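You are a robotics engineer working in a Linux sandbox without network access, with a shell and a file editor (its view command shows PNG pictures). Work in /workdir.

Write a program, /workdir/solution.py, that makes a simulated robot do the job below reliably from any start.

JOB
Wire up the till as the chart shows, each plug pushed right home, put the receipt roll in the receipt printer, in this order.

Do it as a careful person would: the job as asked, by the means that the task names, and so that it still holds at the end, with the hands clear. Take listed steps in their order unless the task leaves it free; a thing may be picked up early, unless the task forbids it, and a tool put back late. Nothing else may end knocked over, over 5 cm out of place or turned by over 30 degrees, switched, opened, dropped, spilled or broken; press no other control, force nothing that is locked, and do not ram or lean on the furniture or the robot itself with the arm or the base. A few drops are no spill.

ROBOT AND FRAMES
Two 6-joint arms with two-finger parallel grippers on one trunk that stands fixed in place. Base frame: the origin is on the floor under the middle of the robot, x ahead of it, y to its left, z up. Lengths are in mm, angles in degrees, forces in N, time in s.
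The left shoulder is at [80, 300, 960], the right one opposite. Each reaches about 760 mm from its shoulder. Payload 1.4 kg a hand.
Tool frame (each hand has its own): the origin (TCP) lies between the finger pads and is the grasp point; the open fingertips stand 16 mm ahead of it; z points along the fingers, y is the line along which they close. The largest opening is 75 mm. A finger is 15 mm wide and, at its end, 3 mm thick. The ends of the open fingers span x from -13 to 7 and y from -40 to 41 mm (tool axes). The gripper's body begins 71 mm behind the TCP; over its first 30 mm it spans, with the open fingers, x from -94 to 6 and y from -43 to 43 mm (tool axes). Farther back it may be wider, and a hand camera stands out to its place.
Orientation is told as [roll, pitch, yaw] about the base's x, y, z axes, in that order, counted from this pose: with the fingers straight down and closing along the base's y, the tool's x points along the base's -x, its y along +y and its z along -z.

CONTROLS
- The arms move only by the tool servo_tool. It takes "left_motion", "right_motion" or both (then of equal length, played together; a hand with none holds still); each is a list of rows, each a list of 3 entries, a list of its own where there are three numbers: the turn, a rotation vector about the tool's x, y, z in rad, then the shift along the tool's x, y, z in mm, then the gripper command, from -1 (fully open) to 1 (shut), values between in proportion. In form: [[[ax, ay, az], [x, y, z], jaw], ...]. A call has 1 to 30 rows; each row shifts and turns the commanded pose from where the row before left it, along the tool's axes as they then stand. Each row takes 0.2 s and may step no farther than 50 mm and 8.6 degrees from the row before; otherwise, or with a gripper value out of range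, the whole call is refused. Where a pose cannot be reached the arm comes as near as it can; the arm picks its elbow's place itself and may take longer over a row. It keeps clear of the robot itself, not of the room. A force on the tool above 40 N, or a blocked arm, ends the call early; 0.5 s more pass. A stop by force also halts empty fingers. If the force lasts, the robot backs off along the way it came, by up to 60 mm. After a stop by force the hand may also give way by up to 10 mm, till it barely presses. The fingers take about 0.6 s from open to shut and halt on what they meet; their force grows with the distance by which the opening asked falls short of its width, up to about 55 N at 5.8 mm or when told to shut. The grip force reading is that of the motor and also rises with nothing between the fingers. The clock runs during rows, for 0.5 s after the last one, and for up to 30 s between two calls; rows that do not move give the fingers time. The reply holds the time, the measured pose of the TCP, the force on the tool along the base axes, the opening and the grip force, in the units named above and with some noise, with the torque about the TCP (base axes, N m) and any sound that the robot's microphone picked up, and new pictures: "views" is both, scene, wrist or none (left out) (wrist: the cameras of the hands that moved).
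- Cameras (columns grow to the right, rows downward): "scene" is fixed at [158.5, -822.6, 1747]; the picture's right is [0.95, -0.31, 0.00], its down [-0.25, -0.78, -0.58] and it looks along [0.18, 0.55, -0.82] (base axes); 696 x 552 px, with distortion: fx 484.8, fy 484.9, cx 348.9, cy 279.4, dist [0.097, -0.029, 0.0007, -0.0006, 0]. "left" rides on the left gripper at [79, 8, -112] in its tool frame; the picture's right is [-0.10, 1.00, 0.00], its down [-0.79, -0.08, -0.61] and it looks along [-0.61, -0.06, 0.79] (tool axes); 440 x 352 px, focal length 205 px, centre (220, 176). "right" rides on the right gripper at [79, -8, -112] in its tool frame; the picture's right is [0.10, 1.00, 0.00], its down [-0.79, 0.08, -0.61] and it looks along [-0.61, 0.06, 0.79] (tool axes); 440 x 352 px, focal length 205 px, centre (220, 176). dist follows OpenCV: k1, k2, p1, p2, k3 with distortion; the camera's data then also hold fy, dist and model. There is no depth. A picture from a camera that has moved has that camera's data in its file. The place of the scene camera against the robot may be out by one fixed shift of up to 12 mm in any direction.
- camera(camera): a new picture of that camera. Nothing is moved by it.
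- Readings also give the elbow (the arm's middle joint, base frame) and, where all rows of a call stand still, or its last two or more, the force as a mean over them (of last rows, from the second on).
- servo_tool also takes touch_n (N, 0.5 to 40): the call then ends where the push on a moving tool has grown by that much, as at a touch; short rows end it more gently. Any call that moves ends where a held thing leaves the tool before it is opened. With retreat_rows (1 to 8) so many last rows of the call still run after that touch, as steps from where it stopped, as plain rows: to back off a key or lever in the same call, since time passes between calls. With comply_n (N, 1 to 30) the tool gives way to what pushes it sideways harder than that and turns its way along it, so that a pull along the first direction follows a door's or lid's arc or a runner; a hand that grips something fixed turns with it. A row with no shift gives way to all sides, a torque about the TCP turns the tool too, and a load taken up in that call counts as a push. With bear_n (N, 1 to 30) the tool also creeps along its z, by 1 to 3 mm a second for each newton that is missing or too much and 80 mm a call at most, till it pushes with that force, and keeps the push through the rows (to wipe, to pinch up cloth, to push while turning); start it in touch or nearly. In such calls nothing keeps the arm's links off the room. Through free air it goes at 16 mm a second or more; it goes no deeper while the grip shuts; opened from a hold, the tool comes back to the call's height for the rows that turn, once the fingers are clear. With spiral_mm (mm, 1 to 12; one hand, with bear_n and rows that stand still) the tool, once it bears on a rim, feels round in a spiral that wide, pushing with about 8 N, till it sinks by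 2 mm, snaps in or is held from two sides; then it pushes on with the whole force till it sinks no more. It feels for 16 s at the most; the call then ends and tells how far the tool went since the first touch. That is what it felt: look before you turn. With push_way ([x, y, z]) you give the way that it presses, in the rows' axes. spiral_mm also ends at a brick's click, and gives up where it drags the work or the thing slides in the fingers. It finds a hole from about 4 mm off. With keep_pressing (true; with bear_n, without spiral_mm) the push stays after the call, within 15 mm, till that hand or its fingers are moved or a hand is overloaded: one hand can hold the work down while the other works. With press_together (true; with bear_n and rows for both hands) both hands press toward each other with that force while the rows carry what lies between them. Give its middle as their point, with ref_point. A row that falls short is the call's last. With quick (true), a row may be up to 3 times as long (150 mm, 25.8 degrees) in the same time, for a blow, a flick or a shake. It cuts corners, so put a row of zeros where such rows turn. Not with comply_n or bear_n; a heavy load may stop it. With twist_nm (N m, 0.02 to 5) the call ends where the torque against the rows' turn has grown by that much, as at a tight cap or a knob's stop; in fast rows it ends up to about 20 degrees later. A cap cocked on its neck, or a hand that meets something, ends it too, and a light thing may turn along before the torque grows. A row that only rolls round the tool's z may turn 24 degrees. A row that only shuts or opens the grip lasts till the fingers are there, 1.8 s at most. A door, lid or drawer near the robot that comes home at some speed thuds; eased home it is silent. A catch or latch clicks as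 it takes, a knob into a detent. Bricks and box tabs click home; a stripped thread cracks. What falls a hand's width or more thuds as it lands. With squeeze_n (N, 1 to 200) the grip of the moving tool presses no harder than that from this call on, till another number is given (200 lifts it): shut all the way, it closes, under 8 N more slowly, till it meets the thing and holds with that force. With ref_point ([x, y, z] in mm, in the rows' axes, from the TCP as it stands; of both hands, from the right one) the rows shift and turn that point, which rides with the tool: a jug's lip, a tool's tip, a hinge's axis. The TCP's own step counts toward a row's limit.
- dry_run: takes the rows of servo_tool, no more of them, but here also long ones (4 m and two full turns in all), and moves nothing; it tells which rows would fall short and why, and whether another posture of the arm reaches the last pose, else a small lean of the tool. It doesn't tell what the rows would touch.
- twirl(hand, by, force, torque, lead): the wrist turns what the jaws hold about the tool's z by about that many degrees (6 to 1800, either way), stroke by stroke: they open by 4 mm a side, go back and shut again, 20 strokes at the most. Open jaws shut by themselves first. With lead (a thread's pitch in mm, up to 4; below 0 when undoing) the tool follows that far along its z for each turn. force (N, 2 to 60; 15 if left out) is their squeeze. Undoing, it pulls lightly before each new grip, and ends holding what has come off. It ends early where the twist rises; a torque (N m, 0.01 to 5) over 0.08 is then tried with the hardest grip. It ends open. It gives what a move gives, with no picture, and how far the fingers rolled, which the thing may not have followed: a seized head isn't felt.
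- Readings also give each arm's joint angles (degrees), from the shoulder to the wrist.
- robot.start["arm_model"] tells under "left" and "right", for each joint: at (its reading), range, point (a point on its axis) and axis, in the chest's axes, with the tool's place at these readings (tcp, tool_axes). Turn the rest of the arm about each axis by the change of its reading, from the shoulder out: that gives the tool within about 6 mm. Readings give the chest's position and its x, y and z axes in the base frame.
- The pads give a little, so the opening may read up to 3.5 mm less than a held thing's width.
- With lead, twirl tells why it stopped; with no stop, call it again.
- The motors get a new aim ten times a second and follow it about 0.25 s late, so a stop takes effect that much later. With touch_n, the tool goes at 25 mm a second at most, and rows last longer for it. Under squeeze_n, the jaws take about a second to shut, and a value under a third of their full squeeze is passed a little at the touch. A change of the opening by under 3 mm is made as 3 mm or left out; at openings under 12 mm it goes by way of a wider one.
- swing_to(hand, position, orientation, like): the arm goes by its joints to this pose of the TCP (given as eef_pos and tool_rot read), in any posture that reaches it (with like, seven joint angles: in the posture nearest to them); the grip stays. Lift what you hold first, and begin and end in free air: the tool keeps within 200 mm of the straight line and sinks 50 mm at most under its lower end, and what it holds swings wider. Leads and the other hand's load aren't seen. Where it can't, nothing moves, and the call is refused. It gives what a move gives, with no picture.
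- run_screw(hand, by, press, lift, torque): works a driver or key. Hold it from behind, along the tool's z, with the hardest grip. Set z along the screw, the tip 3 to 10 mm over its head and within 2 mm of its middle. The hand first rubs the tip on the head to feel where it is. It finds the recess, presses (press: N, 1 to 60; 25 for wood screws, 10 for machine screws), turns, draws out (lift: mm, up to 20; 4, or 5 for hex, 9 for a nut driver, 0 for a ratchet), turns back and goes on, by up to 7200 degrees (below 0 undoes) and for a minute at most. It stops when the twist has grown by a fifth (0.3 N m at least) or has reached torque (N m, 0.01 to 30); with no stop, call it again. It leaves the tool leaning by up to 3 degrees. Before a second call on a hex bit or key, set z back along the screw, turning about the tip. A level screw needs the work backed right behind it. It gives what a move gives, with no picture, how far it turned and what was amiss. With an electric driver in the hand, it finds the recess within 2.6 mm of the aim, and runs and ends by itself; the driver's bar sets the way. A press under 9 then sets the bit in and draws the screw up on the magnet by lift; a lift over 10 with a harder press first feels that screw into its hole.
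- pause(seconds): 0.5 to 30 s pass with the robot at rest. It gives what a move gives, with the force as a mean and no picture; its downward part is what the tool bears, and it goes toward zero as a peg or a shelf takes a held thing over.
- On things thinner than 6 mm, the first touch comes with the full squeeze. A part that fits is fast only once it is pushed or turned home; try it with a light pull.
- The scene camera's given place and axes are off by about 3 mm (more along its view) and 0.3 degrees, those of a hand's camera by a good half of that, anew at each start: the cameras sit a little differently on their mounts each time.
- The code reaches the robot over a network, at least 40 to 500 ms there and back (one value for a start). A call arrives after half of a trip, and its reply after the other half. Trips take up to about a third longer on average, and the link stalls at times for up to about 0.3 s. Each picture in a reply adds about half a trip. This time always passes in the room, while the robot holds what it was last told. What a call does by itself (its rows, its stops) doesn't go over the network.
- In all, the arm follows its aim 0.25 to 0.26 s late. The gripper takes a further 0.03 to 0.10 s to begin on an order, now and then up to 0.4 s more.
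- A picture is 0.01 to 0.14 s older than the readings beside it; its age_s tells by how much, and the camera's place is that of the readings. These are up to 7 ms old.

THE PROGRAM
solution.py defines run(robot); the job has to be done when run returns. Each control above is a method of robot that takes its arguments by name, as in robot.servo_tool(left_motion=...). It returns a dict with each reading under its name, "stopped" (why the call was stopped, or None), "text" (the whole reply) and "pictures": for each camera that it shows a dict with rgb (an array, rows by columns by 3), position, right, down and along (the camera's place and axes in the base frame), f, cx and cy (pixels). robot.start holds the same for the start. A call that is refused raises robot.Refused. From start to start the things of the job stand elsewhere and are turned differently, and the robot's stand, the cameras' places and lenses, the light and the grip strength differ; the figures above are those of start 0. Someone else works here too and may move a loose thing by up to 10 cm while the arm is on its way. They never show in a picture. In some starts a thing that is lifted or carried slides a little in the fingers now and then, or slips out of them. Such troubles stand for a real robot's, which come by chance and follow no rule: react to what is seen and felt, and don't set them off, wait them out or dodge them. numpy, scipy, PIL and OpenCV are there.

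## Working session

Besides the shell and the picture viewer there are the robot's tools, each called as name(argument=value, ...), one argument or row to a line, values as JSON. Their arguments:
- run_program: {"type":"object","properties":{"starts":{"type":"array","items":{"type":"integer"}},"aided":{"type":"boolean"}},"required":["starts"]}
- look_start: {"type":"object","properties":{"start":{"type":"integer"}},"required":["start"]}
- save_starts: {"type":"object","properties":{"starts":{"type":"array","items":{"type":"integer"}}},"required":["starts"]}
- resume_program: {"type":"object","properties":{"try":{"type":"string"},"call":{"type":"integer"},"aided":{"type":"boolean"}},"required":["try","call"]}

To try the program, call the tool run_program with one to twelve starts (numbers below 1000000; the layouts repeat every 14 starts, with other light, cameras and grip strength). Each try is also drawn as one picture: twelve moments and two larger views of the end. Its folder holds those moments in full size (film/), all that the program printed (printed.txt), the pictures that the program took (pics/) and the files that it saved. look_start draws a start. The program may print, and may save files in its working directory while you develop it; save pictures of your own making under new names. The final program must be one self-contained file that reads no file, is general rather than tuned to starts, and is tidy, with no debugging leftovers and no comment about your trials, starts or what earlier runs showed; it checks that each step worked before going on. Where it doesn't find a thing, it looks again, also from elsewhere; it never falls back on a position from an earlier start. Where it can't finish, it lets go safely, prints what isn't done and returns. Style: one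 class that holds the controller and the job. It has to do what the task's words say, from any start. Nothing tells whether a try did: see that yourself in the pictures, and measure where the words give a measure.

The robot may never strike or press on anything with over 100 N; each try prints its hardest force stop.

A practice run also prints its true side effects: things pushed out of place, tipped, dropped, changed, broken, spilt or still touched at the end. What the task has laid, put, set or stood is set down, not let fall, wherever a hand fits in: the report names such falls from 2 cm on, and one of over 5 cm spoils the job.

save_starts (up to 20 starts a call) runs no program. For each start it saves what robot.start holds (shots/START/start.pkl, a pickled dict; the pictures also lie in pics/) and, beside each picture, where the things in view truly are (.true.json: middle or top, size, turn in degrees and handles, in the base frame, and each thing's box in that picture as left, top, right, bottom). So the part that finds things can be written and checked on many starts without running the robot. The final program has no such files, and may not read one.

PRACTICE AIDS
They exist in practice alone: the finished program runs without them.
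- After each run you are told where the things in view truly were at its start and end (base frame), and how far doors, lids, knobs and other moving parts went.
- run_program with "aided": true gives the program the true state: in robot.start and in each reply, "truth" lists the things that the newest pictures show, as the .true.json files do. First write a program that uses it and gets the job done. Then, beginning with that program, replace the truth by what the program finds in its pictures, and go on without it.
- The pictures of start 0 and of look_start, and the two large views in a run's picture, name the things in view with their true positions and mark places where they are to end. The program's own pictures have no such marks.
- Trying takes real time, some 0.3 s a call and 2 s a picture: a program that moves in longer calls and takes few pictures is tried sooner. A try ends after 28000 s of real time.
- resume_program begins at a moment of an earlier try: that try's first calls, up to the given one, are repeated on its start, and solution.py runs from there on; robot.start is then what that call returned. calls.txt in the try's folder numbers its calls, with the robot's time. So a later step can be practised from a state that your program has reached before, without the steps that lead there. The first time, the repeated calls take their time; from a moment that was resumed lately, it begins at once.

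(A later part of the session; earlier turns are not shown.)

View /workdir/runs/019_start110/film.png

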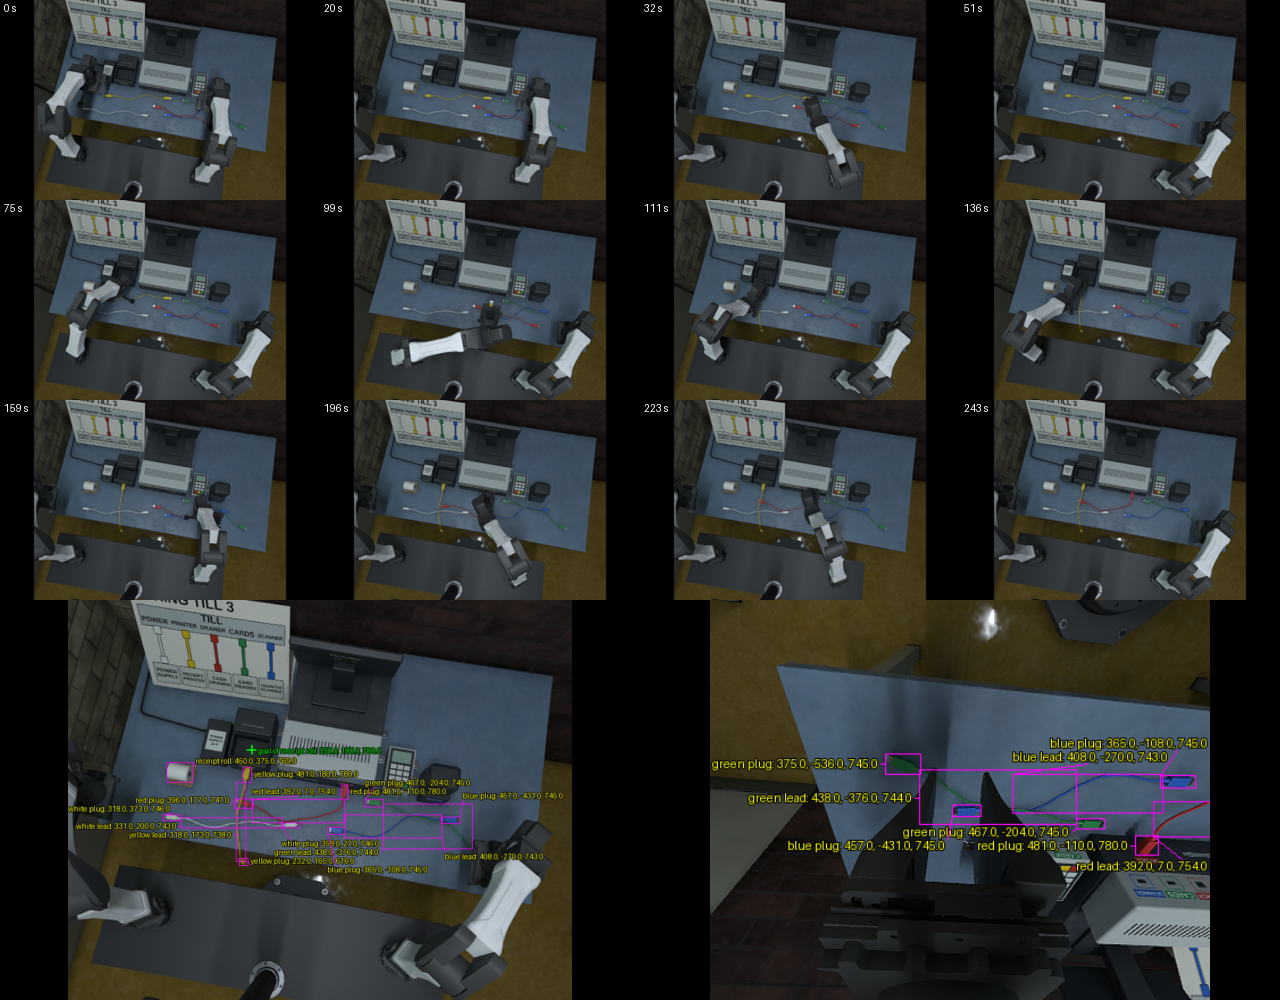

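```bash
cd /workdir && ls && wc -l src/*.py dev/*.py && cat build.sh
```

```text
__pycache__
build.sh
dev
pics
runs
shots
solution.py
src
src_v1
start0
   255 src/a_model.py
    90 src/b_scene.py
   147 src/c_marks.py
   216 src/d_plugs.py
   376 src/e_core.py
   653 src/f_job.py
    13 dev/avg.py
    33 dev/ba0.py
    37 dev/ba1.py
    32 dev/base.py
    15 dev/bay.py
    21 dev/bias.py
    21 dev/boxes.py
    10 dev/calls.py
    53 dev/common.py
    65 dev/dbg.py
    42 dev/dims.py
   111 dev/direct.py
    15 dev/ed.py
    19 dev/exp.py
    31 dev/fake.py
    20 dev/ff.py
     9 dev/fr.py
    13 dev/gaps.py
    13 dev/gm.py
    22 dev/heldfit.py
    10 dev/jump.py
    46 dev/kfit.py
    41 dev/kin.py
    20 dev/lay.py
    11 dev/lay2.py
    13 dev/links.py
  1737 dev/main.py
     8 dev/multi.py
     0 dev/none.py
    16 dev/pecks.py
    21 dev/pickfit.py
    68 dev/plug0.py
    33 dev/plug1.py
    28 dev/rollfit.py
    10 dev/show.py
    16 dev/stiff.py
    13 dev/t1.py
    16 dev/t2.py
    26 dev/t3.py
     8 dev/t4.py
     9 dev/t5.py
    22 dev/tcpx.py
    75 dev/track0.py
    15 dev/walk.py
  4594 total
#!/bin/bash
# build.sh [extra dev file]: src/*.py -> dev/main.py ; solution.py = main + dbg + extra ; "final" = main only
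cd /workdir; cat src/*.py > dev/main.py
if [ "$1" = final ]; then cp dev/main.py solution.py; else cat dev/main.py dev/dbg.py dev/$1 > solution.py; fi
python -m py_compile solution.py
```

```bash
cd /workdir && cat src/a_model.py src/b_scene.py
```

```text
"""Wire up the till as its chart shows, then put the receipt roll in the printer.

Lengths are in mm. Poses are 4 x 4 matrices, given in the till's frame unless named otherwise:
its origin is on the table under the till's POWER socket, x points into the devices, y to the
left and z up. A plug's own x points along its nose, from the middle of its body.
"""
from collections import Counter, namedtuple
from contextlib import suppress
from itertools import islice, product
from types import SimpleNamespace

import cv2
import numpy as np
from scipy.linalg import block_diag
from scipy.spatial.transform import Rotation
from scipy.special import ndtr

# ---------------------------------------------------------------- what the things are like

TABLE_HEIGHT = 740.0
LIGHT, DARK = (170, 175, 175), (42, 43, 47)
PAINT = {"white": (225, 225, 220), "yellow": (225, 185, 25), "red": (185, 40, 40),
         "green": (35, 130, 60), "blue": (38, 88, 195)}
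HOLE = {"white": (5.5, 5.5), "yellow": (12.8, 8.8), "red": (12.8, 8.8), "green": (13, 5.4), "blue": (13, 5.4)}

# The chart joins the two sockets of each colour. Name: colour, place, shade of the face.
SOCKETS = {
    "till POWER": ("white", np.array([0, -0.4, 103]), LIGHT),
    "till PRINTER": ("yellow", np.array([0, -50.2, 103]), LIGHT),
    "till DRAWER": ("red", np.array([0, -100, 103]), LIGHT),
    "till CARDS": ("green", np.array([0, -149.8, 103]), LIGHT),
    "till SCANNER": ("blue", np.array([0, -199.6, 103]), LIGHT),
    "power supply": ("white", np.array([0, 235, 30]), DARK),
    "receipt printer": ("yellow", np.array([0, 130, 40]), DARK),
    "cash drawer": ("red", np.array([0, -160, 40]), DARK),
    "card reader": ("green", np.array([0, -305, 40]), LIGHT),
    "scanner": ("blue", np.array([0, -415, 40]), DARK),
}

# Outer boxes of the bolted-down devices: low corner, high corner, shade.
DEVICES = {
    "power supply": ((0, 200, 0), (110, 270, 58), DARK),
    "receipt printer": ((0, 72, 0), (160, 188, 74), DARK),
    "cash drawer": ((0, -240, 0), (330, 40, 80), DARK),
    "till": ((0, -235, 80), (135, 35, 146), LIGHT),
    "card reader": ((0, -342, 0), (125, -266, 68), LIGHT),
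    "scanner": ((0, -458, 0), (90, -372, 80), DARK),
    "scanner's head": ((15, -458, 80), (90, -372, 150), DARK),
}
# The screen and the chart, the power supply's switch, the wall, and the table less a skin that fingertips may touch.
BACKGROUND = [((200, -240, 0), (500, 500, 450)), ((5, 270, 15), (40, 303, 45)),
              ((-300, 490, -740), (500, 600, 900)), ((-240, -900, -99), (500, 490, -5))]

# A plug's body: length, width, height and edge radius; then the length of its nose.
PLUG = {"white": (32, 13, 13, 2.0, 9), "yellow": (32, 16, 14, 2.0, 12), "red": (32, 16, 14, 2.0, 12),
        "green": (31, 17, 11, 1.5, 8.5), "blue": (31, 17, 11, 1.5, 8.5)}
SLEEVE, LEAD_LENGTH = 11.0, 300.0
ROLL_RADIUS, ROLL_WIDTH = 23.5, 57.0
BAY = np.array([54.0, 130.3, 63.5])  # the middle of a roll that lies in the printer

# ---------------------------------------------------------------- what the hand is like

# Corners of a finger in the tool frame, with y counted outward from its inner face.
FINGER = np.array([(7.5, 0, 14.5), (0, 0, 16.3), (-17, 0, 1), (-45, 0, -40), (-58, 0, -70), (14, 0, -70),
                   (7.5, 3, 14.5), (0, 3, 16.3), (14, 22, -70), (14, 22, -55), (-58, 22, -70)], float)
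PAD = np.array([2.0, 0.0, 8.0])  # the middle of the patch with which the fingertips hold a plug
GRIPPER_ROW = 236  # a hand camera's picture shows only the gripper from this row on
FULL_OPENING, WRIST_RADIUS = 75.0, 68.0

# How far off these may be: the till's first guessed pose; then, for each arm, its joints' zeros,
# its stand and its camera's mount. What is left of a joint's error drifts with posture, or is play.
ERROR_SPREAD = np.array([25, 25, 1.5, 0.1, 0.1, 5] + 2 * ([3] * 6 + [1.5] * 3 + [1.5] * 3 + [0.25] * 3))
DRIFT, PLAY = 0.25, 0.12

# ---------------------------------------------------------------- geometry

FINGERS_DOWN = np.diag([-1.0, 1.0, -1.0])


def frame(position=(0, 0, 0), axes=np.eye(3)):
    pose = np.eye(4)
    pose[:3, :3], pose[:3, 3] = axes, position
    return pose


def inverse(pose):
    return frame(-pose[:3, 3] @ pose[:3, :3], pose[:3, :3].T)


def carry(pose, points):
    return np.asarray(points) @ pose[:3, :3].T + pose[:3, 3]


def shifted(pose, shift):
    return frame(pose[:3, 3] + shift, pose[:3, :3])


def turn(vector):
    """The rotation matrix of a rotation vector in radians."""
    return cv2.Rodrigues(np.array(vector, float))[0]


def turn_vector(axes):
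    return Rotation.from_matrix(axes).as_rotvec()


def euler(roll=0.0, pitch=0.0, yaw=0.0):
    return Rotation.from_euler("xyz", [roll, pitch, yaw], degrees=True).as_matrix()


def heading(pose):
    return np.degrees(np.arctan2(pose[1, 0], pose[0, 0]))


def distance(pose, other):
    return np.linalg.norm(pose[:3, 3] - other[:3, 3])


def nudged(pose, step):
    """The pose shifted by step[:3] and turned about its origin by step[3:] degrees."""
    return frame(pose[:3, 3] + step[:3], turn(np.radians(step[3:])) @ pose[:3, :3])


def difference(goal, pose):
    """The step that nudges pose onto goal."""
    return np.r_[goal[:3, 3] - pose[:3, 3], np.degrees(turn_vector(goal[:3, :3] @ pose[:3, :3].T))]


def between(start, goal, shift, angle):
    """Evenly spaced poses after start up to goal, at most shift mm and angle degrees apart."""
    step = difference(goal, start)
    count = max(1, int(np.ceil(max(np.linalg.norm(step[:3]) / shift, np.linalg.norm(step[3:]) / angle))))
    return [nudged(start, step * (i + 1) / count) for i in range(count)]


def spread(*deviations):
    """The covariance of independent errors."""
    return np.diag(np.square(deviations, dtype=float))


def lattice(*axes):
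    return np.stack(np.meshgrid(*axes, indexing="ij"), -1).astype(float)


def box_distance(points, low, high):
    """Signed distance of the points from a box."""
    outside = np.maximum(np.subtract(low, points), np.subtract(points, high))
    return np.linalg.norm(np.maximum(outside, 0), axis=-1) + np.minimum(outside.max(-1), 0)


def linkage(arm, joints):
    """The tool's pose in the base frame at these joint angles, with each joint's axis and a point on it."""
    axes, shift, hinges, points = np.eye(3), np.zeros(3), [], []
    for axis, point, angle in zip(arm.axes, arm.points, np.radians(joints - arm.zero)):
        hinges.append(axes @ axis)
        points.append(axes @ point + shift)
        step = turn(axis * angle)
        shift, axes = shift + axes @ (point - step @ point), axes @ step
    return frame(shift, axes) @ arm.tool, np.array(hinges), np.array(points)


def forward(arm, joints):
    """The tool's pose at these joint angles, and its change with each angle (per degree)."""
    pose, hinges, points = linkage(arm, joints)
    return pose, np.vstack([np.radians(np.cross(hinges, pose[:3, 3] - points)).T, hinges.T])


def solve_joints(arm, goal, joints, limits=(-360, 360)):
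    """Joint angles near the given ones for a tool pose in the base frame, and the miss that remains."""
    scale = np.array([1, 1, 1, 3, 3, 3.0])
    for _ in range(25):
        pose, jacobian = forward(arm, joints)
        miss, jacobian = difference(goal, pose) * scale, jacobian * scale[:, None]
        if np.abs(miss).max() < 0.003:
            break
        step = np.linalg.solve(jacobian.T @ jacobian + 0.01 * np.eye(6), jacobian.T @ miss)
        joints = np.clip(joints + step * min(1, 25 / np.abs(step).max()), *limits)
    return joints, np.linalg.norm(miss)


def hand_axes(yaw=0.0, tilt=0.0, lean=0.0):
    """The hand's axes with its fingers tilted forward, then leant to the left, then turned."""
    return euler(lean, 0, yaw) @ euler(pitch=-tilt) @ FINGERS_DOWN


def finger_corners(opening):
    """The corners of the two fingers in the tool frame."""
    return np.array([(FINGER + [0, opening / 2, 0]) * [1, side, 1] for side in (1, -1)])


def hand_balls(opening):
    """Centres and radii of balls that outline the hand, with its wrist and its camera, in the tool frame."""
    corners = finger_corners(opening)
    edges = [np.linspace(corners[:, a], corners[:, b], 6)
             for a, b in ((2, 3), (3, 4), (0, 5), (6, 9), (7, 10), (1, 2), (8, 10))]
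    body = lattice(np.linspace(-94, 10, 9), np.linspace(-46, 46, 3), [-71, -101])
    rack = lattice(np.linspace(-94, -76, 5), [-30, 0, 30], [-51])
    points = np.vstack([np.reshape(part, (-1, 3)) for part in (edges, body, rack)])
    round_parts = [(-43, 0, -130, 36), (-43, 0, -170, 45), (-43, 0, -235, 48),
                   (82, 0, -116, 24), (55, 0, -114, 10), (30, 0, -114, 10)]
    return np.vstack([np.c_[points, np.zeros(len(points))], round_parts])


def roll_of(pose):
    """How far a plug is tipped about its length, from -90 to 90 degrees."""
    return (np.degrees(np.arctan2(pose[2, 1], pose[2, 2])) + 90) % 180 - 90


def on_side(pose):
    return abs(roll_of(pose)) > 55


def girth(kind, pose):
    """How wide and how high a plug or the roll is as it lies at this pose."""
    if kind == "roll":
        return ROLL_WIDTH, 2 * ROLL_RADIUS
    return PLUG[kind][2:0:-1] if on_side(pose) else PLUG[kind][1:3]


def lying(kind, x, y, yaw, roll=0.0):
    """The pose of a plug on the table."""
    axes, (_, width, height, radius, _) = euler(roll, 0, yaw), PLUG[kind]
    return frame((x, y, abs(axes[2, 1:]) @ [width / 2 - radius, height / 2 - radius] + radius), axes)


def grip_pose(kind, pose, grip):
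    """The hand's pose for a grip on a plug or the roll that lies at this pose."""
    axes = euler(yaw=heading(pose)) @ hand_axes(grip.skew, grip.tilt, grip.lean)
    hand = frame(carry(pose, (grip.slide, 0, 0)) - axes @ PAD, axes)
    if kind == "roll":
        return shifted(hand, [0, 0, grip.lift])
    lowest = carry(hand, finger_corners(girth(kind, pose)[0] + grip.room))[..., 2].min()
    table = pose[2, 3] - lying(kind, 0, 0, 0, roll_of(pose))[2, 3]
    return shifted(hand, [0, 0, table + grip.lift - lowest])


def clamped(hand, pose):
    """How a thing at this pose sits in the tool frame once the fingers have shut on it and lined it up."""
    pose = inverse(hand) @ pose
    across = pose[:3, 1 + abs(pose[1, 1:3]).argmax()]
    swing = np.cross(across * np.sign(across[1]), [0, 1, 0])
    return frame(pose[:3, 3] * [1, 0, 1], turn(swing / np.sinc(np.arcsin(np.linalg.norm(swing)) / np.pi)) @ pose[:3, :3])


def seated(socket, depth, offset=(0, 0)):
    """The pose of a plug whose nose is so deep in a socket, or that far off it in y and z."""
    colour, place, _ = SOCKETS[socket]
    return frame(place + [depth - PLUG[colour][0] / 2 - PLUG[colour][4], *offset])



def loop_of(colour):
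    """The box round a lead that hangs between its two sockets."""
    low, high = sorted(place[1] for paint, place, _ in SOCKETS.values() if paint == colour)
    return np.array([(-45 - 0.45 * np.sqrt(LEAD_LENGTH ** 2 - (high - low) ** 2), low - 35, -20), (0, high + 35, 105)])
# ---------------------------------------------------------------- pictures
# A view is a picture with its camera's pose and a mask of the pixels that are free of the robot.


def make_view(picture):
    axes = np.column_stack([picture["right"], picture["down"], picture["along"]])
    return SimpleNamespace(
        image=picture["rgb"].astype(np.float32), free=np.ones(picture["rgb"].shape[:2], np.float32),
        pose=frame(picture["position"], Rotation.from_matrix(axes).as_matrix()),
        focal=np.array([picture["f"], picture.get("fy", picture["f"])], float),
        centre=np.array([picture["cx"], picture["cy"]]) - 0.5, distortion=picture.get("dist", (0, 0))[:2])


def project(view, points, camera=None):
    """The pixels at which points appear, for the view's own camera pose unless another is given."""
    local = carry(inverse(view.pose if camera is None else camera), points)
    plane = local[..., :2] / np.maximum(local[..., 2:], 1)
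    square = np.minimum((plane ** 2).sum(-1, keepdims=True), 2)
    return plane * (1 + view.distortion[0] * square + view.distortion[1] * square ** 2) * view.focal + view.centre


def sample(image, pixels):
    pixels = np.clip(pixels, -9, 9999).astype(np.float32)
    return cv2.remap(image, pixels[..., 0], pixels[..., 1], cv2.INTER_LINEAR)


def blurred(image, sigma):
    return cv2.GaussianBlur(image.astype(np.float32), (0, 0), sigma)


def cover(mask, pixels, margin):
    """Clear the mask over the convex hull of these pixels."""
    hull = cv2.convexHull(np.clip(pixels, -3000, 3000).round().astype(np.int32))
    cv2.fillConvexPoly(mask, hull, 0)
    cv2.polylines(mask, [hull], True, 0, 2 * margin + 1)


def hidden(points, eye, boxes):
    """Which points have one of the boxes between them and the eye."""
    way = eye - points
    way = np.where(np.abs(way) < 1e-6, 1e-6, way)
    result = np.zeros(points.shape[:-1], bool)
    for low, high, *_ in boxes:
        a, b = (low - points) / way, (high - points) / way
        enter, leave = np.minimum(a, b).max(-1), np.maximum(a, b).min(-1)
        result |= (enter < leave) & (leave > 1e-3) & (enter < 1)
    return result


def rough_places(views):
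    """Likely poses of the till in the base frame, best first, from the pattern of dark, light and table."""
    table = lattice([-150, -90, -45, -14, 20, 60, 110], np.r_[-560:440:30], [0]).reshape(-1, 3)
    points = [table[np.min([box_distance(table, *box[:2]) for box in DEVICES.values()], 0) > 8]]
    looks = [(0.2, 1.0)] * len(points[0])
    for low, high, shade in DEVICES.values():
        for axis, place in ((2, high[2] + 1), (0, low[0] - 1), (1, low[1] - 1), (1, high[1] + 1)):
            spans = [np.linspace(a + 12, b - 12, max(2, int((b - a) / 32))) for a, b in zip(low, high)]
            spans[0] = spans[0][spans[0] < 170]
            spans[axis] = [place]
            points.append(lattice(*spans).reshape(-1, 3))
            looks += [(1.0 if shade == LIGHT else -1.0, 0.0)] * len(points[-1])
    points, looks = np.vstack(points), np.float32(looks)
    logs = [np.log(blurred(view.image, 2) + 8) for view in views]
    features = [np.dstack([log.mean(2), np.clip(log[..., 2] - log[..., 0], -0.05, 0.5), view.free])
                for log, view in zip(logs, views)]

    def match(view, feature, origins, axes):
        shown = ~hidden(points, (view.pose[:3, 3] - origins.mean(0)) @ axes, DEVICES.values())
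        seen = sample(feature, project(view, origins[:, None] + points[shown] @ axes.T))
        weight = (seen[..., 2] > 0.99) + np.float32(1e-6)
        total, score = weight.sum(1), 0
        for channel in range(2):
            a, b = (v - ((v * weight).sum(1) / total)[:, None] for v in (seen[..., channel], looks[shown, channel]))
            score += (a * b * weight).sum(1) / np.sqrt((a * a * weight).sum(1) * (b * b * weight).sum(1) + 1e-6)
        return score * np.minimum(total / 150, 1)

    def best(xs, ys, yaws):
        origins = lattice(xs, ys, [TABLE_HEIGHT]).reshape(-1, 3)
        scores = [sum(match(*pair, origins, euler(yaw=yaw)) for pair in zip(views, features)) for yaw in yaws]
        return sorted(((s.max(), *origins[s.argmax(), :2], yaw) for s, yaw in zip(scores, yaws)), reverse=True)

    rough = [place for y in range(-500, 600, 200)
             for place in best(np.r_[250:750:25], np.r_[y - 100:y + 100:25], np.r_[-60:61:5])]
    places = []
    for _, x, y, yaw in sorted(rough, reverse=True):
        if len(places) < 4 and all(np.hypot(x - p[1], y - p[2]) + 8 * abs(yaw - p[3]) > 120 for p in places):
            places.append(best(x + np.r_[-25:26:5], y + np.r_[-25:26:5], yaw + np.r_[-5:6])[0])
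    return [frame((x, y, TABLE_HEIGHT), euler(yaw=yaw)) for _, x, y, yaw in sorted(places, reverse=True)]
```

```bash
cd /workdir && cat src/c_marks.py src/d_plugs.py
```

```text
# ---------------------------------------------------------------- the camera's pose from the sockets' marks


def draw_mark(name, y, z, blur):
    """The look of a socket with its painted frame and label at these places on its face."""
    colour, _, shade = SOCKETS[name]

    def patch(width, height, up=0.0):
        return ((ndtr((y + width / 2) / blur[0]) - ndtr((y - width / 2) / blur[0]))
                * (ndtr((z - up + height / 2) / blur[1]) - ndtr((z - up - height / 2) / blur[1])))[..., None]

    ink = (25, 25, 25) if colour in ("white", "yellow") else (230, 230, 230)
    face, paint, ink, rim, hole = (np.array([shade, PAINT[colour], ink, (105,) * 3, (22,) * 3]) / 255) ** 2.2
    width, height = HOLE[colour]
    light = (face + (patch(30.85, 23.75) - patch(28.35, 21.25) + patch(45.75, 11.95, 20.5)) * (paint - face)
             + patch(41, 7, 20.5) * 0.3 * (ink - paint)
             + patch(width + 1.5, height + 1.5) * (rim - face) + patch(width, height) * (hole - rim))
    return np.maximum(light, 1e-4) ** (1 / 2.2)


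def footprint(view, camera, place):
    """How far a pixel reaches along y and z on the devices' faces at this place."""
    if carry(inverse(camera), place)[2] < 50 or camera[0, 3] > -30:
        return np.full(2, np.inf)
    pixels = project(view, place + np.array([(0, 0, 0), (0, 1, 0), (0, 0, 1)]), camera)
    return np.linalg.norm(np.linalg.pinv((pixels[1:] - pixels[0]).T), axis=1)


def spot_mark(view, name, reach):
    """The pixel of a socket, sought within reach mm of where it should be, or None."""
    place = SOCKETS[name][1]
    size = footprint(view, view.pose, place)
    if size.max() > 3.5:
        return None
    points = lattice([0], np.r_[-24 - reach:25 + reach], np.r_[-15 - reach:29 + reach])[0]
    pixels = project(view, place + points)
    free = (sample(view.free, pixels) > 0.99).astype(np.float32)
    if free.mean() < 0.15:
        return None
    inner = points[reach:-reach, reach:-reach]
    mark = blurred(draw_mark(name, inner[..., 1], inner[..., 2], 0.8 * size), 1.2)
    image, ones = blurred(sample(view.image, pixels), 1.2) / 255, np.ones(mark.shape[:2], np.float32)

    def total(a, b):
        return cv2.matchTemplate(a * free, np.ascontiguousarray(b), cv2.TM_CCORR)

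    count = np.maximum(total(1, ones), 1)
    both = seen = drawn = 0
    for a, b in zip(cv2.split(image), cv2.split(mark)):
        sum_a, sum_b = total(a, ones), total(1, b)
        both += total(a, b) - sum_a * sum_b / count
        seen += total(a * a, ones) - sum_a ** 2 / count
        drawn += total(1, b * b) - sum_b ** 2 / count
    score = both / np.sqrt(np.maximum(seen * drawn, 1e-3)) * (count > 0.6 * ones.size)
    i, j = np.unravel_index(score.argmax(), score.shape)
    if score[i, j] < 0.7 or min(i, j) == 0 or max(i, j) == 2 * reach:
        return None
    return project(view, place + [0, i - reach, j - reach])


def pose_from_spots(view, spots, prior, trust):
    """The camera pose that puts most of the spotted sockets on their pixels, and how many those are."""
    places, pixels = np.array([SOCKETS[name][1] for name in spots]), np.array(list(spots.values()))

    def fit(chosen):
        camera = prior
        for _ in range(3):
            now = project(view, places[chosen], camera).ravel()
            slope = np.transpose([project(view, places[chosen], nudged(camera, e / 100)).ravel() - now
                                  for e in np.eye(6)]) * 100
            pull = slope.T @ (pixels[chosen].ravel() - now) - trust @ difference(camera, prior)
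            camera = nudged(camera, np.linalg.solve(slope.T @ slope + trust, pull))
        step = difference(camera, prior)
        miss = np.linalg.norm(project(view, places, camera) - pixels, axis=1)
        return np.minimum(miss ** 2, 25).sum() + step @ trust @ step, camera, np.flatnonzero(miss < 5)

    pairs = [[i, j] for i in range(len(places)) for j in range(max(0, i - 2), i + 1)]
    agreeing = min(map(fit, pairs), key=lambda result: result[0])[2]
    return (fit(agreeing)[1] if len(agreeing) else prior), len(agreeing)


def compare_mark(view, image, name, blur):
    """Normal equations for the camera step that lays a drawn mark on the picture, or None if it is not seen."""
    place, (eye, axes) = SOCKETS[name][1], (view.pose[:3, 3], view.pose[:3, :3])
    size = footprint(view, view.pose, place)
    if size.max() > 3:
        return None
    corners = project(view, place + lattice([0], [-25, 25], [-15, 29]).reshape(-1, 3))
    low, high = (np.clip(c, 0, image.shape[1::-1]).astype(int) for c in (corners.min(0), corners.max(0) + 2))
    rows, columns = (index.ravel() for index in np.mgrid[low[1]:high[1], low[0]:high[0]])
    rays = np.c_[(np.c_[columns, rows] - view.centre) / view.focal, np.ones(len(rows))] @ axes.T
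    rays *= -eye[0] / np.maximum(rays[:, :1], 1e-6)
    _, y, z = (eye + rays - place).T
    used = (abs(y) < np.where(z < 12, 19, 24.5)) & (z > -14.5) & (z < 28.5) & (view.free[rows, columns] > 0)
    if used.sum() * size.prod() < 180:
        return None
    rays, y, z, seen = rays[used], y[used], z[used], image[rows[used], columns[used]]
    mark, along_y, along_z = (draw_mark(name, y + a, z + b, size * blur) for a, b in ((0, 0), (0.05, 0), (0, 0.05)))
    plain = (abs(y) > 21) | (abs(z - 20.5) > 4.5)
    weight = start = np.where(plain, 1, 0.05)
    for _ in range(3):
        error, gain = np.empty_like(mark), np.empty(3)
        for c in range(3):
            terms = np.c_[mark[:, c], np.ones(len(y)), mark[:, c] * y / 25, mark[:, c] * z / 25]
            normal = (terms.T * weight) @ terms + np.diag([1e-9, 0.002, 1e-9, 1e-9]) * len(y)
            lighting = np.linalg.solve(normal, (terms.T * weight) @ seen[:, c])
            error[:, c], gain[c] = seen[:, c] - terms @ lighting, lighting[0]
        length = np.linalg.norm(error, axis=1)
        scale = max(2.5 * np.median(length[plain]), 6)
        weight = start / (1 + (length / scale) ** 2) ** 2
    contrast = weight @ ((seen - np.average(seen, 0, weight)) ** 2).sum(1)
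    label = (abs(y) < 22) & (abs(z - 20.5) < 5.5)
    miscoloured = blur < 1 and label.sum() > 5 and np.ptp(np.median(error[label], 0)) > 0.16 * gain.mean()
    if miscoloured or weight @ length ** 2 > 0.5 * contrast or gain.min() <= 0:
        return None
    slide = np.eye(3)[1:] - rays[:, 1:, None] / rays[:, :1, None] * np.eye(3)[0]
    slide = np.concatenate([slide, np.radians(np.cross(rays[:, None], slide))], 2)
    slope = (np.stack([along_y - mark, along_z - mark], 2) / 0.05 * gain[:, None] @ slide).reshape(-1, 6)
    weighted = slope.T * np.repeat(weight, 3) / (2 * scale) ** 2
    return weighted @ slope, weighted @ error.ravel()


def track(view, covariance):
    """Correct view.pose by the sockets in sight; gives how many they are, the pose measured and its covariance."""
    prior, trust = view.pose, np.linalg.inv(covariance)
    deviations = np.sqrt(np.diag(covariance))
    doubt = deviations[:3].max() + 4.5 * deviations[3:].max()
    for reach in ([110] if doubt > 12 else []) + ([14] if doubt > 1.2 else []):
        spots = {name: pixel for name in SOCKETS if (pixel := spot_mark(view, name, reach)) is not None}
        if spots:
            view.pose, _ = pose_from_spots(view, spots, prior, trust)
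    for blur in (2, 1.2, 0.8, 0.8):
        image = blurred(view.image, np.sqrt(blur ** 2 - 0.63))
        marks = [mark for name in SOCKETS if (mark := compare_mark(view, image, name, blur)) is not None]
        if not marks:
            break
        normal, pull = (sum(parts) for parts in zip(*marks))
        noise = np.linalg.inv(normal + 1e-3 * np.diag(np.diag(trust)))
        measured = nudged(view.pose, noise @ pull)
        view.pose = nudged(view.pose, np.linalg.solve(normal + trust, pull - trust @ difference(view.pose, prior)))
    step = difference(view.pose, prior)
    if len(marks) < (4 if doubt > 12 else 2 if doubt > 5 else 1) or step @ trust @ step > 100:
        view.pose = prior
        return 0, None, None
    return len(marks), measured, noise + spread(0.1, 0.1, 0.1, 0.03, 0.03, 0.03)


# ---------------------------------------------------------------- plugs and the roll in pictures

# How each paint differs from the table in log(red / green) and log(blue / green).
HUE = {"white": (0.145, -0.16), "yellow": (0.43, -2.0), "red": (1.7, -0.22),
       "green": (-0.95, -0.95), "blue": (-0.55, 0.55)}
# Weights of red, green and blue that make a plug stand out from the table, the fingers and the devices.
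TINT = {"yellow": (0.3, 0.7, -1), "red": (1, -0.9, -0.1), "green": (-0.6, 1, -0.5), "blue": (-1, -0.6, 1)}
TABLE_GRID = lattice(np.r_[-270:70:1.5], np.r_[-700:500:1.5], [7])[:, :, 0]

# A thing's pose, the share of its outline that the picture bears out, and the pose's covariance.
Fit = namedtuple("Fit", "pose share covariance")


def parts_of(kind):
    """The corners of a thing's body and, for a plug, those of its nose."""
    if kind == "roll":
        return [shape_of(kind)[0]]
    length, width, height, _, nose = PLUG[kind]
    corners = lattice(*[[-0.5, 0.5]] * 3).reshape(-1, 3)
    return [corners * [length, width, height], corners * [nose, *HOLE[kind]] + [(length + nose) / 2, 0, 0]]


def grid_cells(points):
    """The points as pixels of a map over TABLE_GRID."""
    return (points[..., 1::-1] - TABLE_GRID[0, 0, 1::-1]) / 1.5


def in_sight(view, points):
    shown = (sample(view.free, project(view, points)) > 0.99) & (carry(inverse(view.pose), points)[..., 2] > 60)
    boxes = [(np.subtract(low, 3), np.add(high, 3)) for low, high, _ in DEVICES.values()]
    shown[shown] = ~hidden(points[shown], view.pose[:3, 3], boxes)
    return shown


def hues(view):
    log = np.log(blurred(view.image, 0.7) + 4)
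    return log[..., ::2] - log[..., 1:2]


def table_hue(view):
    """The table's hue in this view, or None if it shows too little of it from above."""
    points = TABLE_GRID[40:160:5, 70:-40:5]
    way = view.pose[:3, 3] - points
    seen = sample(hues(view), project(view, points))[in_sight(view, points) & (way[..., 2] > np.hypot(*way.T[:2]).T)]
    return np.median(seen, 0) if len(seen) > 500 else None


def paint_in(view, colour):
    """How much each pixel looks like this paint, from 0 to 1."""
    hue, way = hues(view) - view.table, np.array(HUE[colour])
    if colour == "white":
        level = cv2.medianBlur(view.image[..., 0].astype(np.uint8), 101) + 4.0
        paint = (np.clip(2.2 - 12 * np.linalg.norm(hue - way, axis=2), 0, 1)
                 * np.clip(3 * blurred(view.image[..., 0], 0.7) / level - 2.6, 0, 1))
    else:
        along, across = hue @ way / (way @ way), hue @ [way[1], -way[0]] / (way @ way)
        paint = np.clip(4 * along - 1, 0, 1) * np.clip(4 - 7 * abs(across) / np.maximum(along, 0.1), 0, 1)
    return (paint * view.free).astype(np.float32)


def plug_blobs(paint, colour):
    """Rough poses of the plugs in a map of one paint over TABLE_GRID."""
    _, width, height, _, _ = PLUG[colour]
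    thick = blurred(paint, 2.7)
    peaks = (thick == cv2.dilate(thick, np.ones((15, 15)))) & (thick > 0.55)
    parts = [(lattice(np.r_[-12:13:4], [-4, 0, 4], [0]), 1.0), (lattice([-19, -22, -25], [0], [0]), 0.4),
             (lattice(np.r_[-24:25:8], [-width / 2 - 7, width / 2 + 7], [0]), -1.0),
             (lattice([-23, 23], [-6, 6], [0]), -0.4), (lattice([23, 29, 33], [0], [0]), -0.3)]
    points = np.vstack([part.reshape(-1, 3) for part, _ in parts])
    weights = np.concatenate([np.full(part[..., 0].size, weight / part[..., 0].size) for part, weight in parts])
    yaws = np.r_[0:360:10]
    turned = np.array([points @ euler(yaw=yaw).T for yaw in yaws])
    found = []
    for peak in TABLE_GRID[peaks][np.argsort(-thick[peaks])[:10]]:
        centres = (peak + lattice(np.r_[-8:9:2], np.r_[-8:9:2], [0])).reshape(-1, 3)
        cells = grid_cells(centres[:, None, None] + turned).reshape(-1, len(points), 2)
        scores = (sample(paint, cells) @ weights).reshape(len(centres), -1)
        i, j = np.unravel_index(scores.argmax(), scores.shape)
        if scores[i, j] > 0.6 and all(np.linalg.norm(centres[i] - pose[:3, 3]) > 12 for pose in found):
            found.append(frame((*centres[i, :2], height / 2), euler(yaw=yaws[j])))
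    return found


def shape_of(thing):
    """The corners of a plug's or the roll's core, the radius that rounds them, and the balls of a plug's sleeve."""
    if thing == "roll":
        rim = np.array([euler(pitch=angle)[0] * (ROLL_RADIUS - 0.5) for angle in range(0, 360, 15)])
        return np.vstack([rim + [0, side * (ROLL_WIDTH / 2 - 0.5), 0] for side in (1, -1)]), 0.5, np.zeros((0, 4))
    length, width, height, radius, _ = PLUG[thing]
    corners = lattice(*[[-1, 1]] * 3).reshape(-1, 3) * (np.array([length, width, height]) / 2 - radius)
    return corners, radius, np.linspace((-length / 2, 0, 0, 4), (-length / 2 - SLEEVE, 0, 0, 3), 9)


def outline_of(view, pose, thing):
    """Points of a thing's core, the picture's directions from them to its outline, and how far out that lies."""
    corners, radius, sleeve = shape_of(thing)
    pixels = project(view, carry(pose, corners)).astype(np.float32)
    hull = cv2.convexHull(pixels, returnPoints=False).ravel()
    scale = view.focal[0] / max(carry(inverse(view.pose), pose[:3, 3])[2], 30)
    balls, outline = project(view, carry(pose, sleeve[:, :3])), []

    def square_to(way):
        return np.array([way[1], -way[0]]) / max(np.linalg.norm(way), 1e-6)

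    for a, b in zip(hull, np.roll(hull, -1)):
        out = square_to(pixels[b] - pixels[a])
        out *= np.sign(out @ (pixels[a] - pixels.mean(0)))
        count = int(np.linalg.norm(pixels[b] - pixels[a]) / 1.5)
        for share in (np.arange(count) + 0.5) / max(count, 1):
            edge = pixels[a] + share * (pixels[b] - pixels[a]) + out * radius * scale
            if (np.linalg.norm(edge - balls, axis=1) > sleeve[:, 3] * scale + 1.5).all():
                outline.append([*(corners[a] + share * (corners[b] - corners[a])), *out, radius])
    for (*point, girth), pixel in zip(sleeve[1:-1], balls[1:-1]):
        for out in np.outer((1, -1), square_to(balls[-1] - balls[0])):
            if cv2.pointPolygonTest(pixels[hull], tuple(pixel + out * girth * scale), True) < -2 - radius * scale:
                outline.append([*point, *out, girth])
    points, outs, radii = np.split(np.reshape(outline, (-1, 6)), [3, 5], axis=1)
    return points, outs, radii[:, 0]


def signal_of(view, thing):
    """A grey picture in which this thing is bright, and what lies around it is near or under zero."""
    if thing == "roll":
        palest = view.image.min(2)
        return blurred(palest - 0.7 * np.median(palest[:GRIPPER_ROW]), 0.8)
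    red, blue = np.exp(view.table)
    return blurred(view.image @ TINT.get(thing, (0.3, 0.7, -(0.3 * red + 0.7) / blue)), 0.6)


def fit_outline(view, guess, thing, covariance, reaches=(5, 3, 2, 1.5)):
    """Lay a thing's outline on the picture, from a guess with this covariance in the thing's own axes."""
    signal = signal_of(view, thing)
    step, trust = np.zeros(6), np.linalg.inv(covariance)

    def posed(change):
        return guess @ nudged(np.eye(4), change)

    def outline(change):
        placed = carry(posed(change), points)
        depth = np.maximum(carry(inverse(view.pose), placed)[:, 2], 30)
        return project(view, placed) + outs * (radii * view.focal[0] / depth)[:, None]

    for reach in reaches:
        points, outs, radii = outline_of(view, posed(step), thing)
        if len(points) < 12:
            return Fit(guess, 0.0, covariance)
        lines = outline(step)[:, None] + np.arange(-reach - 2.5, reach + 2.51, 0.5)[:, None] * outs[:, None]
        profile, each = sample(signal, lines), np.arange(len(points))
        fall = profile[:, 2:-6] - profile[:, 6:-2]
        edginess = fall * np.clip(1 - np.maximum(profile[:, 8:], 0) / np.maximum(profile[:, :-8], 1), 0, 1)
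        at = edginess[:, 1:-1].argmax(1) + 1
        for _ in range(2):
            at = np.clip(at + np.argmax([fall[each, at + k] for k in (-1, 0, 1)], 0) - 1, 1, fall.shape[1] - 2)
        a, b, c = (fall[each, at + k] for k in (-1, 0, 1))
        exact = np.clip(0.5 * (a - c) / np.minimum(a - 2 * b + c, -1e-6), -1, 1)
        edges = lines[each, at + 4] + outs * 0.5 * exact[:, None]
        found = ((sample(view.free, lines).min(1) > 0.5)
                 & (edginess[each, at] > max(3, 0.25 * np.percentile(edginess.max(1), 70))))
        for _ in range(4):
            miss = ((edges - outline(step)) * outs).sum(1)
            slope = np.transpose([((edges - outline(step + e / 100)) * outs).sum(1) - miss for e in np.eye(6)]) * 100
            weighted = slope.T * found / (1 + (miss / (0.3 * reach)) ** 2) / 0.8 ** 2
            covariance = np.linalg.inv(weighted @ slope + trust)
            step = step - covariance @ (weighted @ miss + trust @ step)
    return Fit(posed(step), np.mean(found & (abs(miss) < 0.67 * reaches[-1])), covariance)


def best_fit(fits):
    return max(fits, key=lambda fit: fit.share)


def fit_lying(view, guess, colour, turns, shifts=((0, 0),)):
    """Fit a plug that lies on the table near a guess, starting from these further rolls and these shifts of it.

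    Its lead may hold it tipped or with its tail up; if it is nearly level, it is taken to lie flat."""
    fits = []
    for turning, shift in product(turns, shifts):
        start = lying(colour, *guess[:2, 3] + euler(yaw=heading(guess))[:2, :2] @ shift, heading(guess), roll_of(guess) + turning)
        if guess[2, 3] > 25:
            start[2, 3] = guess[2, 3]
        level = np.kron(np.eye(2), euler(roll_of(guess) + turning))
        fit = fit_outline(view, start, colour, level.T @ spread(5, 5, 2.5, 12, 6, 8) @ level, (7, 4, 2.5, 1.5))
        fits.append((fit.share - 0.13 * bool(turning), fit))
    pose, share, covariance = max(fits, key=lambda item: item[0])[1]
    roll, pitch, yaw = Rotation.from_matrix(pose[:3, :3]).as_euler("xyz", degrees=True)
    symmetry = 90 if PLUG[colour][1] == PLUG[colour][2] else 180
    roll = (roll + symmetry / 2) % symmetry - symmetry / 2
    return Fit(frame(pose[:3, 3], euler(roll * (abs(roll) > 10), pitch * (abs(pitch) > 5), yaw)), share, covariance)


def spot_roll(view):
    """The fit of the roll on the table or on its cradle, or None."""
    points = TABLE_GRID[::2, ::2] + [0, 0, 20]
    paint = blurred(sample(paint_in(view, "white"), project(view, points)) * in_sight(view, points), 4)
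    if paint.max() < 0.6:
        return None
    place = points.reshape(-1, 3)[paint.argmax()]
    fit = best_fit(fit_outline(view, frame(place, euler(yaw=yaw)), "roll", spread(12, 12, 2.5, 0.5, 0.5, 15), (12, 7, 4, 2.5))
                   for yaw in range(-90, 90, 30))
    return fit if fit.share > 0.45 else None


def read_table(view, covered):
    """What a view shows of the table, leaving out the bodies whose corners are given.

    Gives where it is in sight, the map of each paint, and the plugs as (colour, fit)."""
    mask = np.ones_like(view.free)
    for corners in covered:
        if carry(inverse(view.pose), corners)[:, 2].min() > 30:
            cover(mask, project(view, corners), 4)
    pixels = project(view, TABLE_GRID)
    shown = in_sight(view, TABLE_GRID) & (sample(mask, pixels) > 0.99)
    paints = {colour: sample(paint_in(view, colour), pixels) * shown for colour in PAINT}
    plugs = [(colour, fit_lying(view, guess, colour, (0, 90))) for colour in PAINT for guess in plug_blobs(paints[colour], colour)]
    return shown, paints, [(colour, fit) for colour, fit in plugs if fit.share > 0.5]
```

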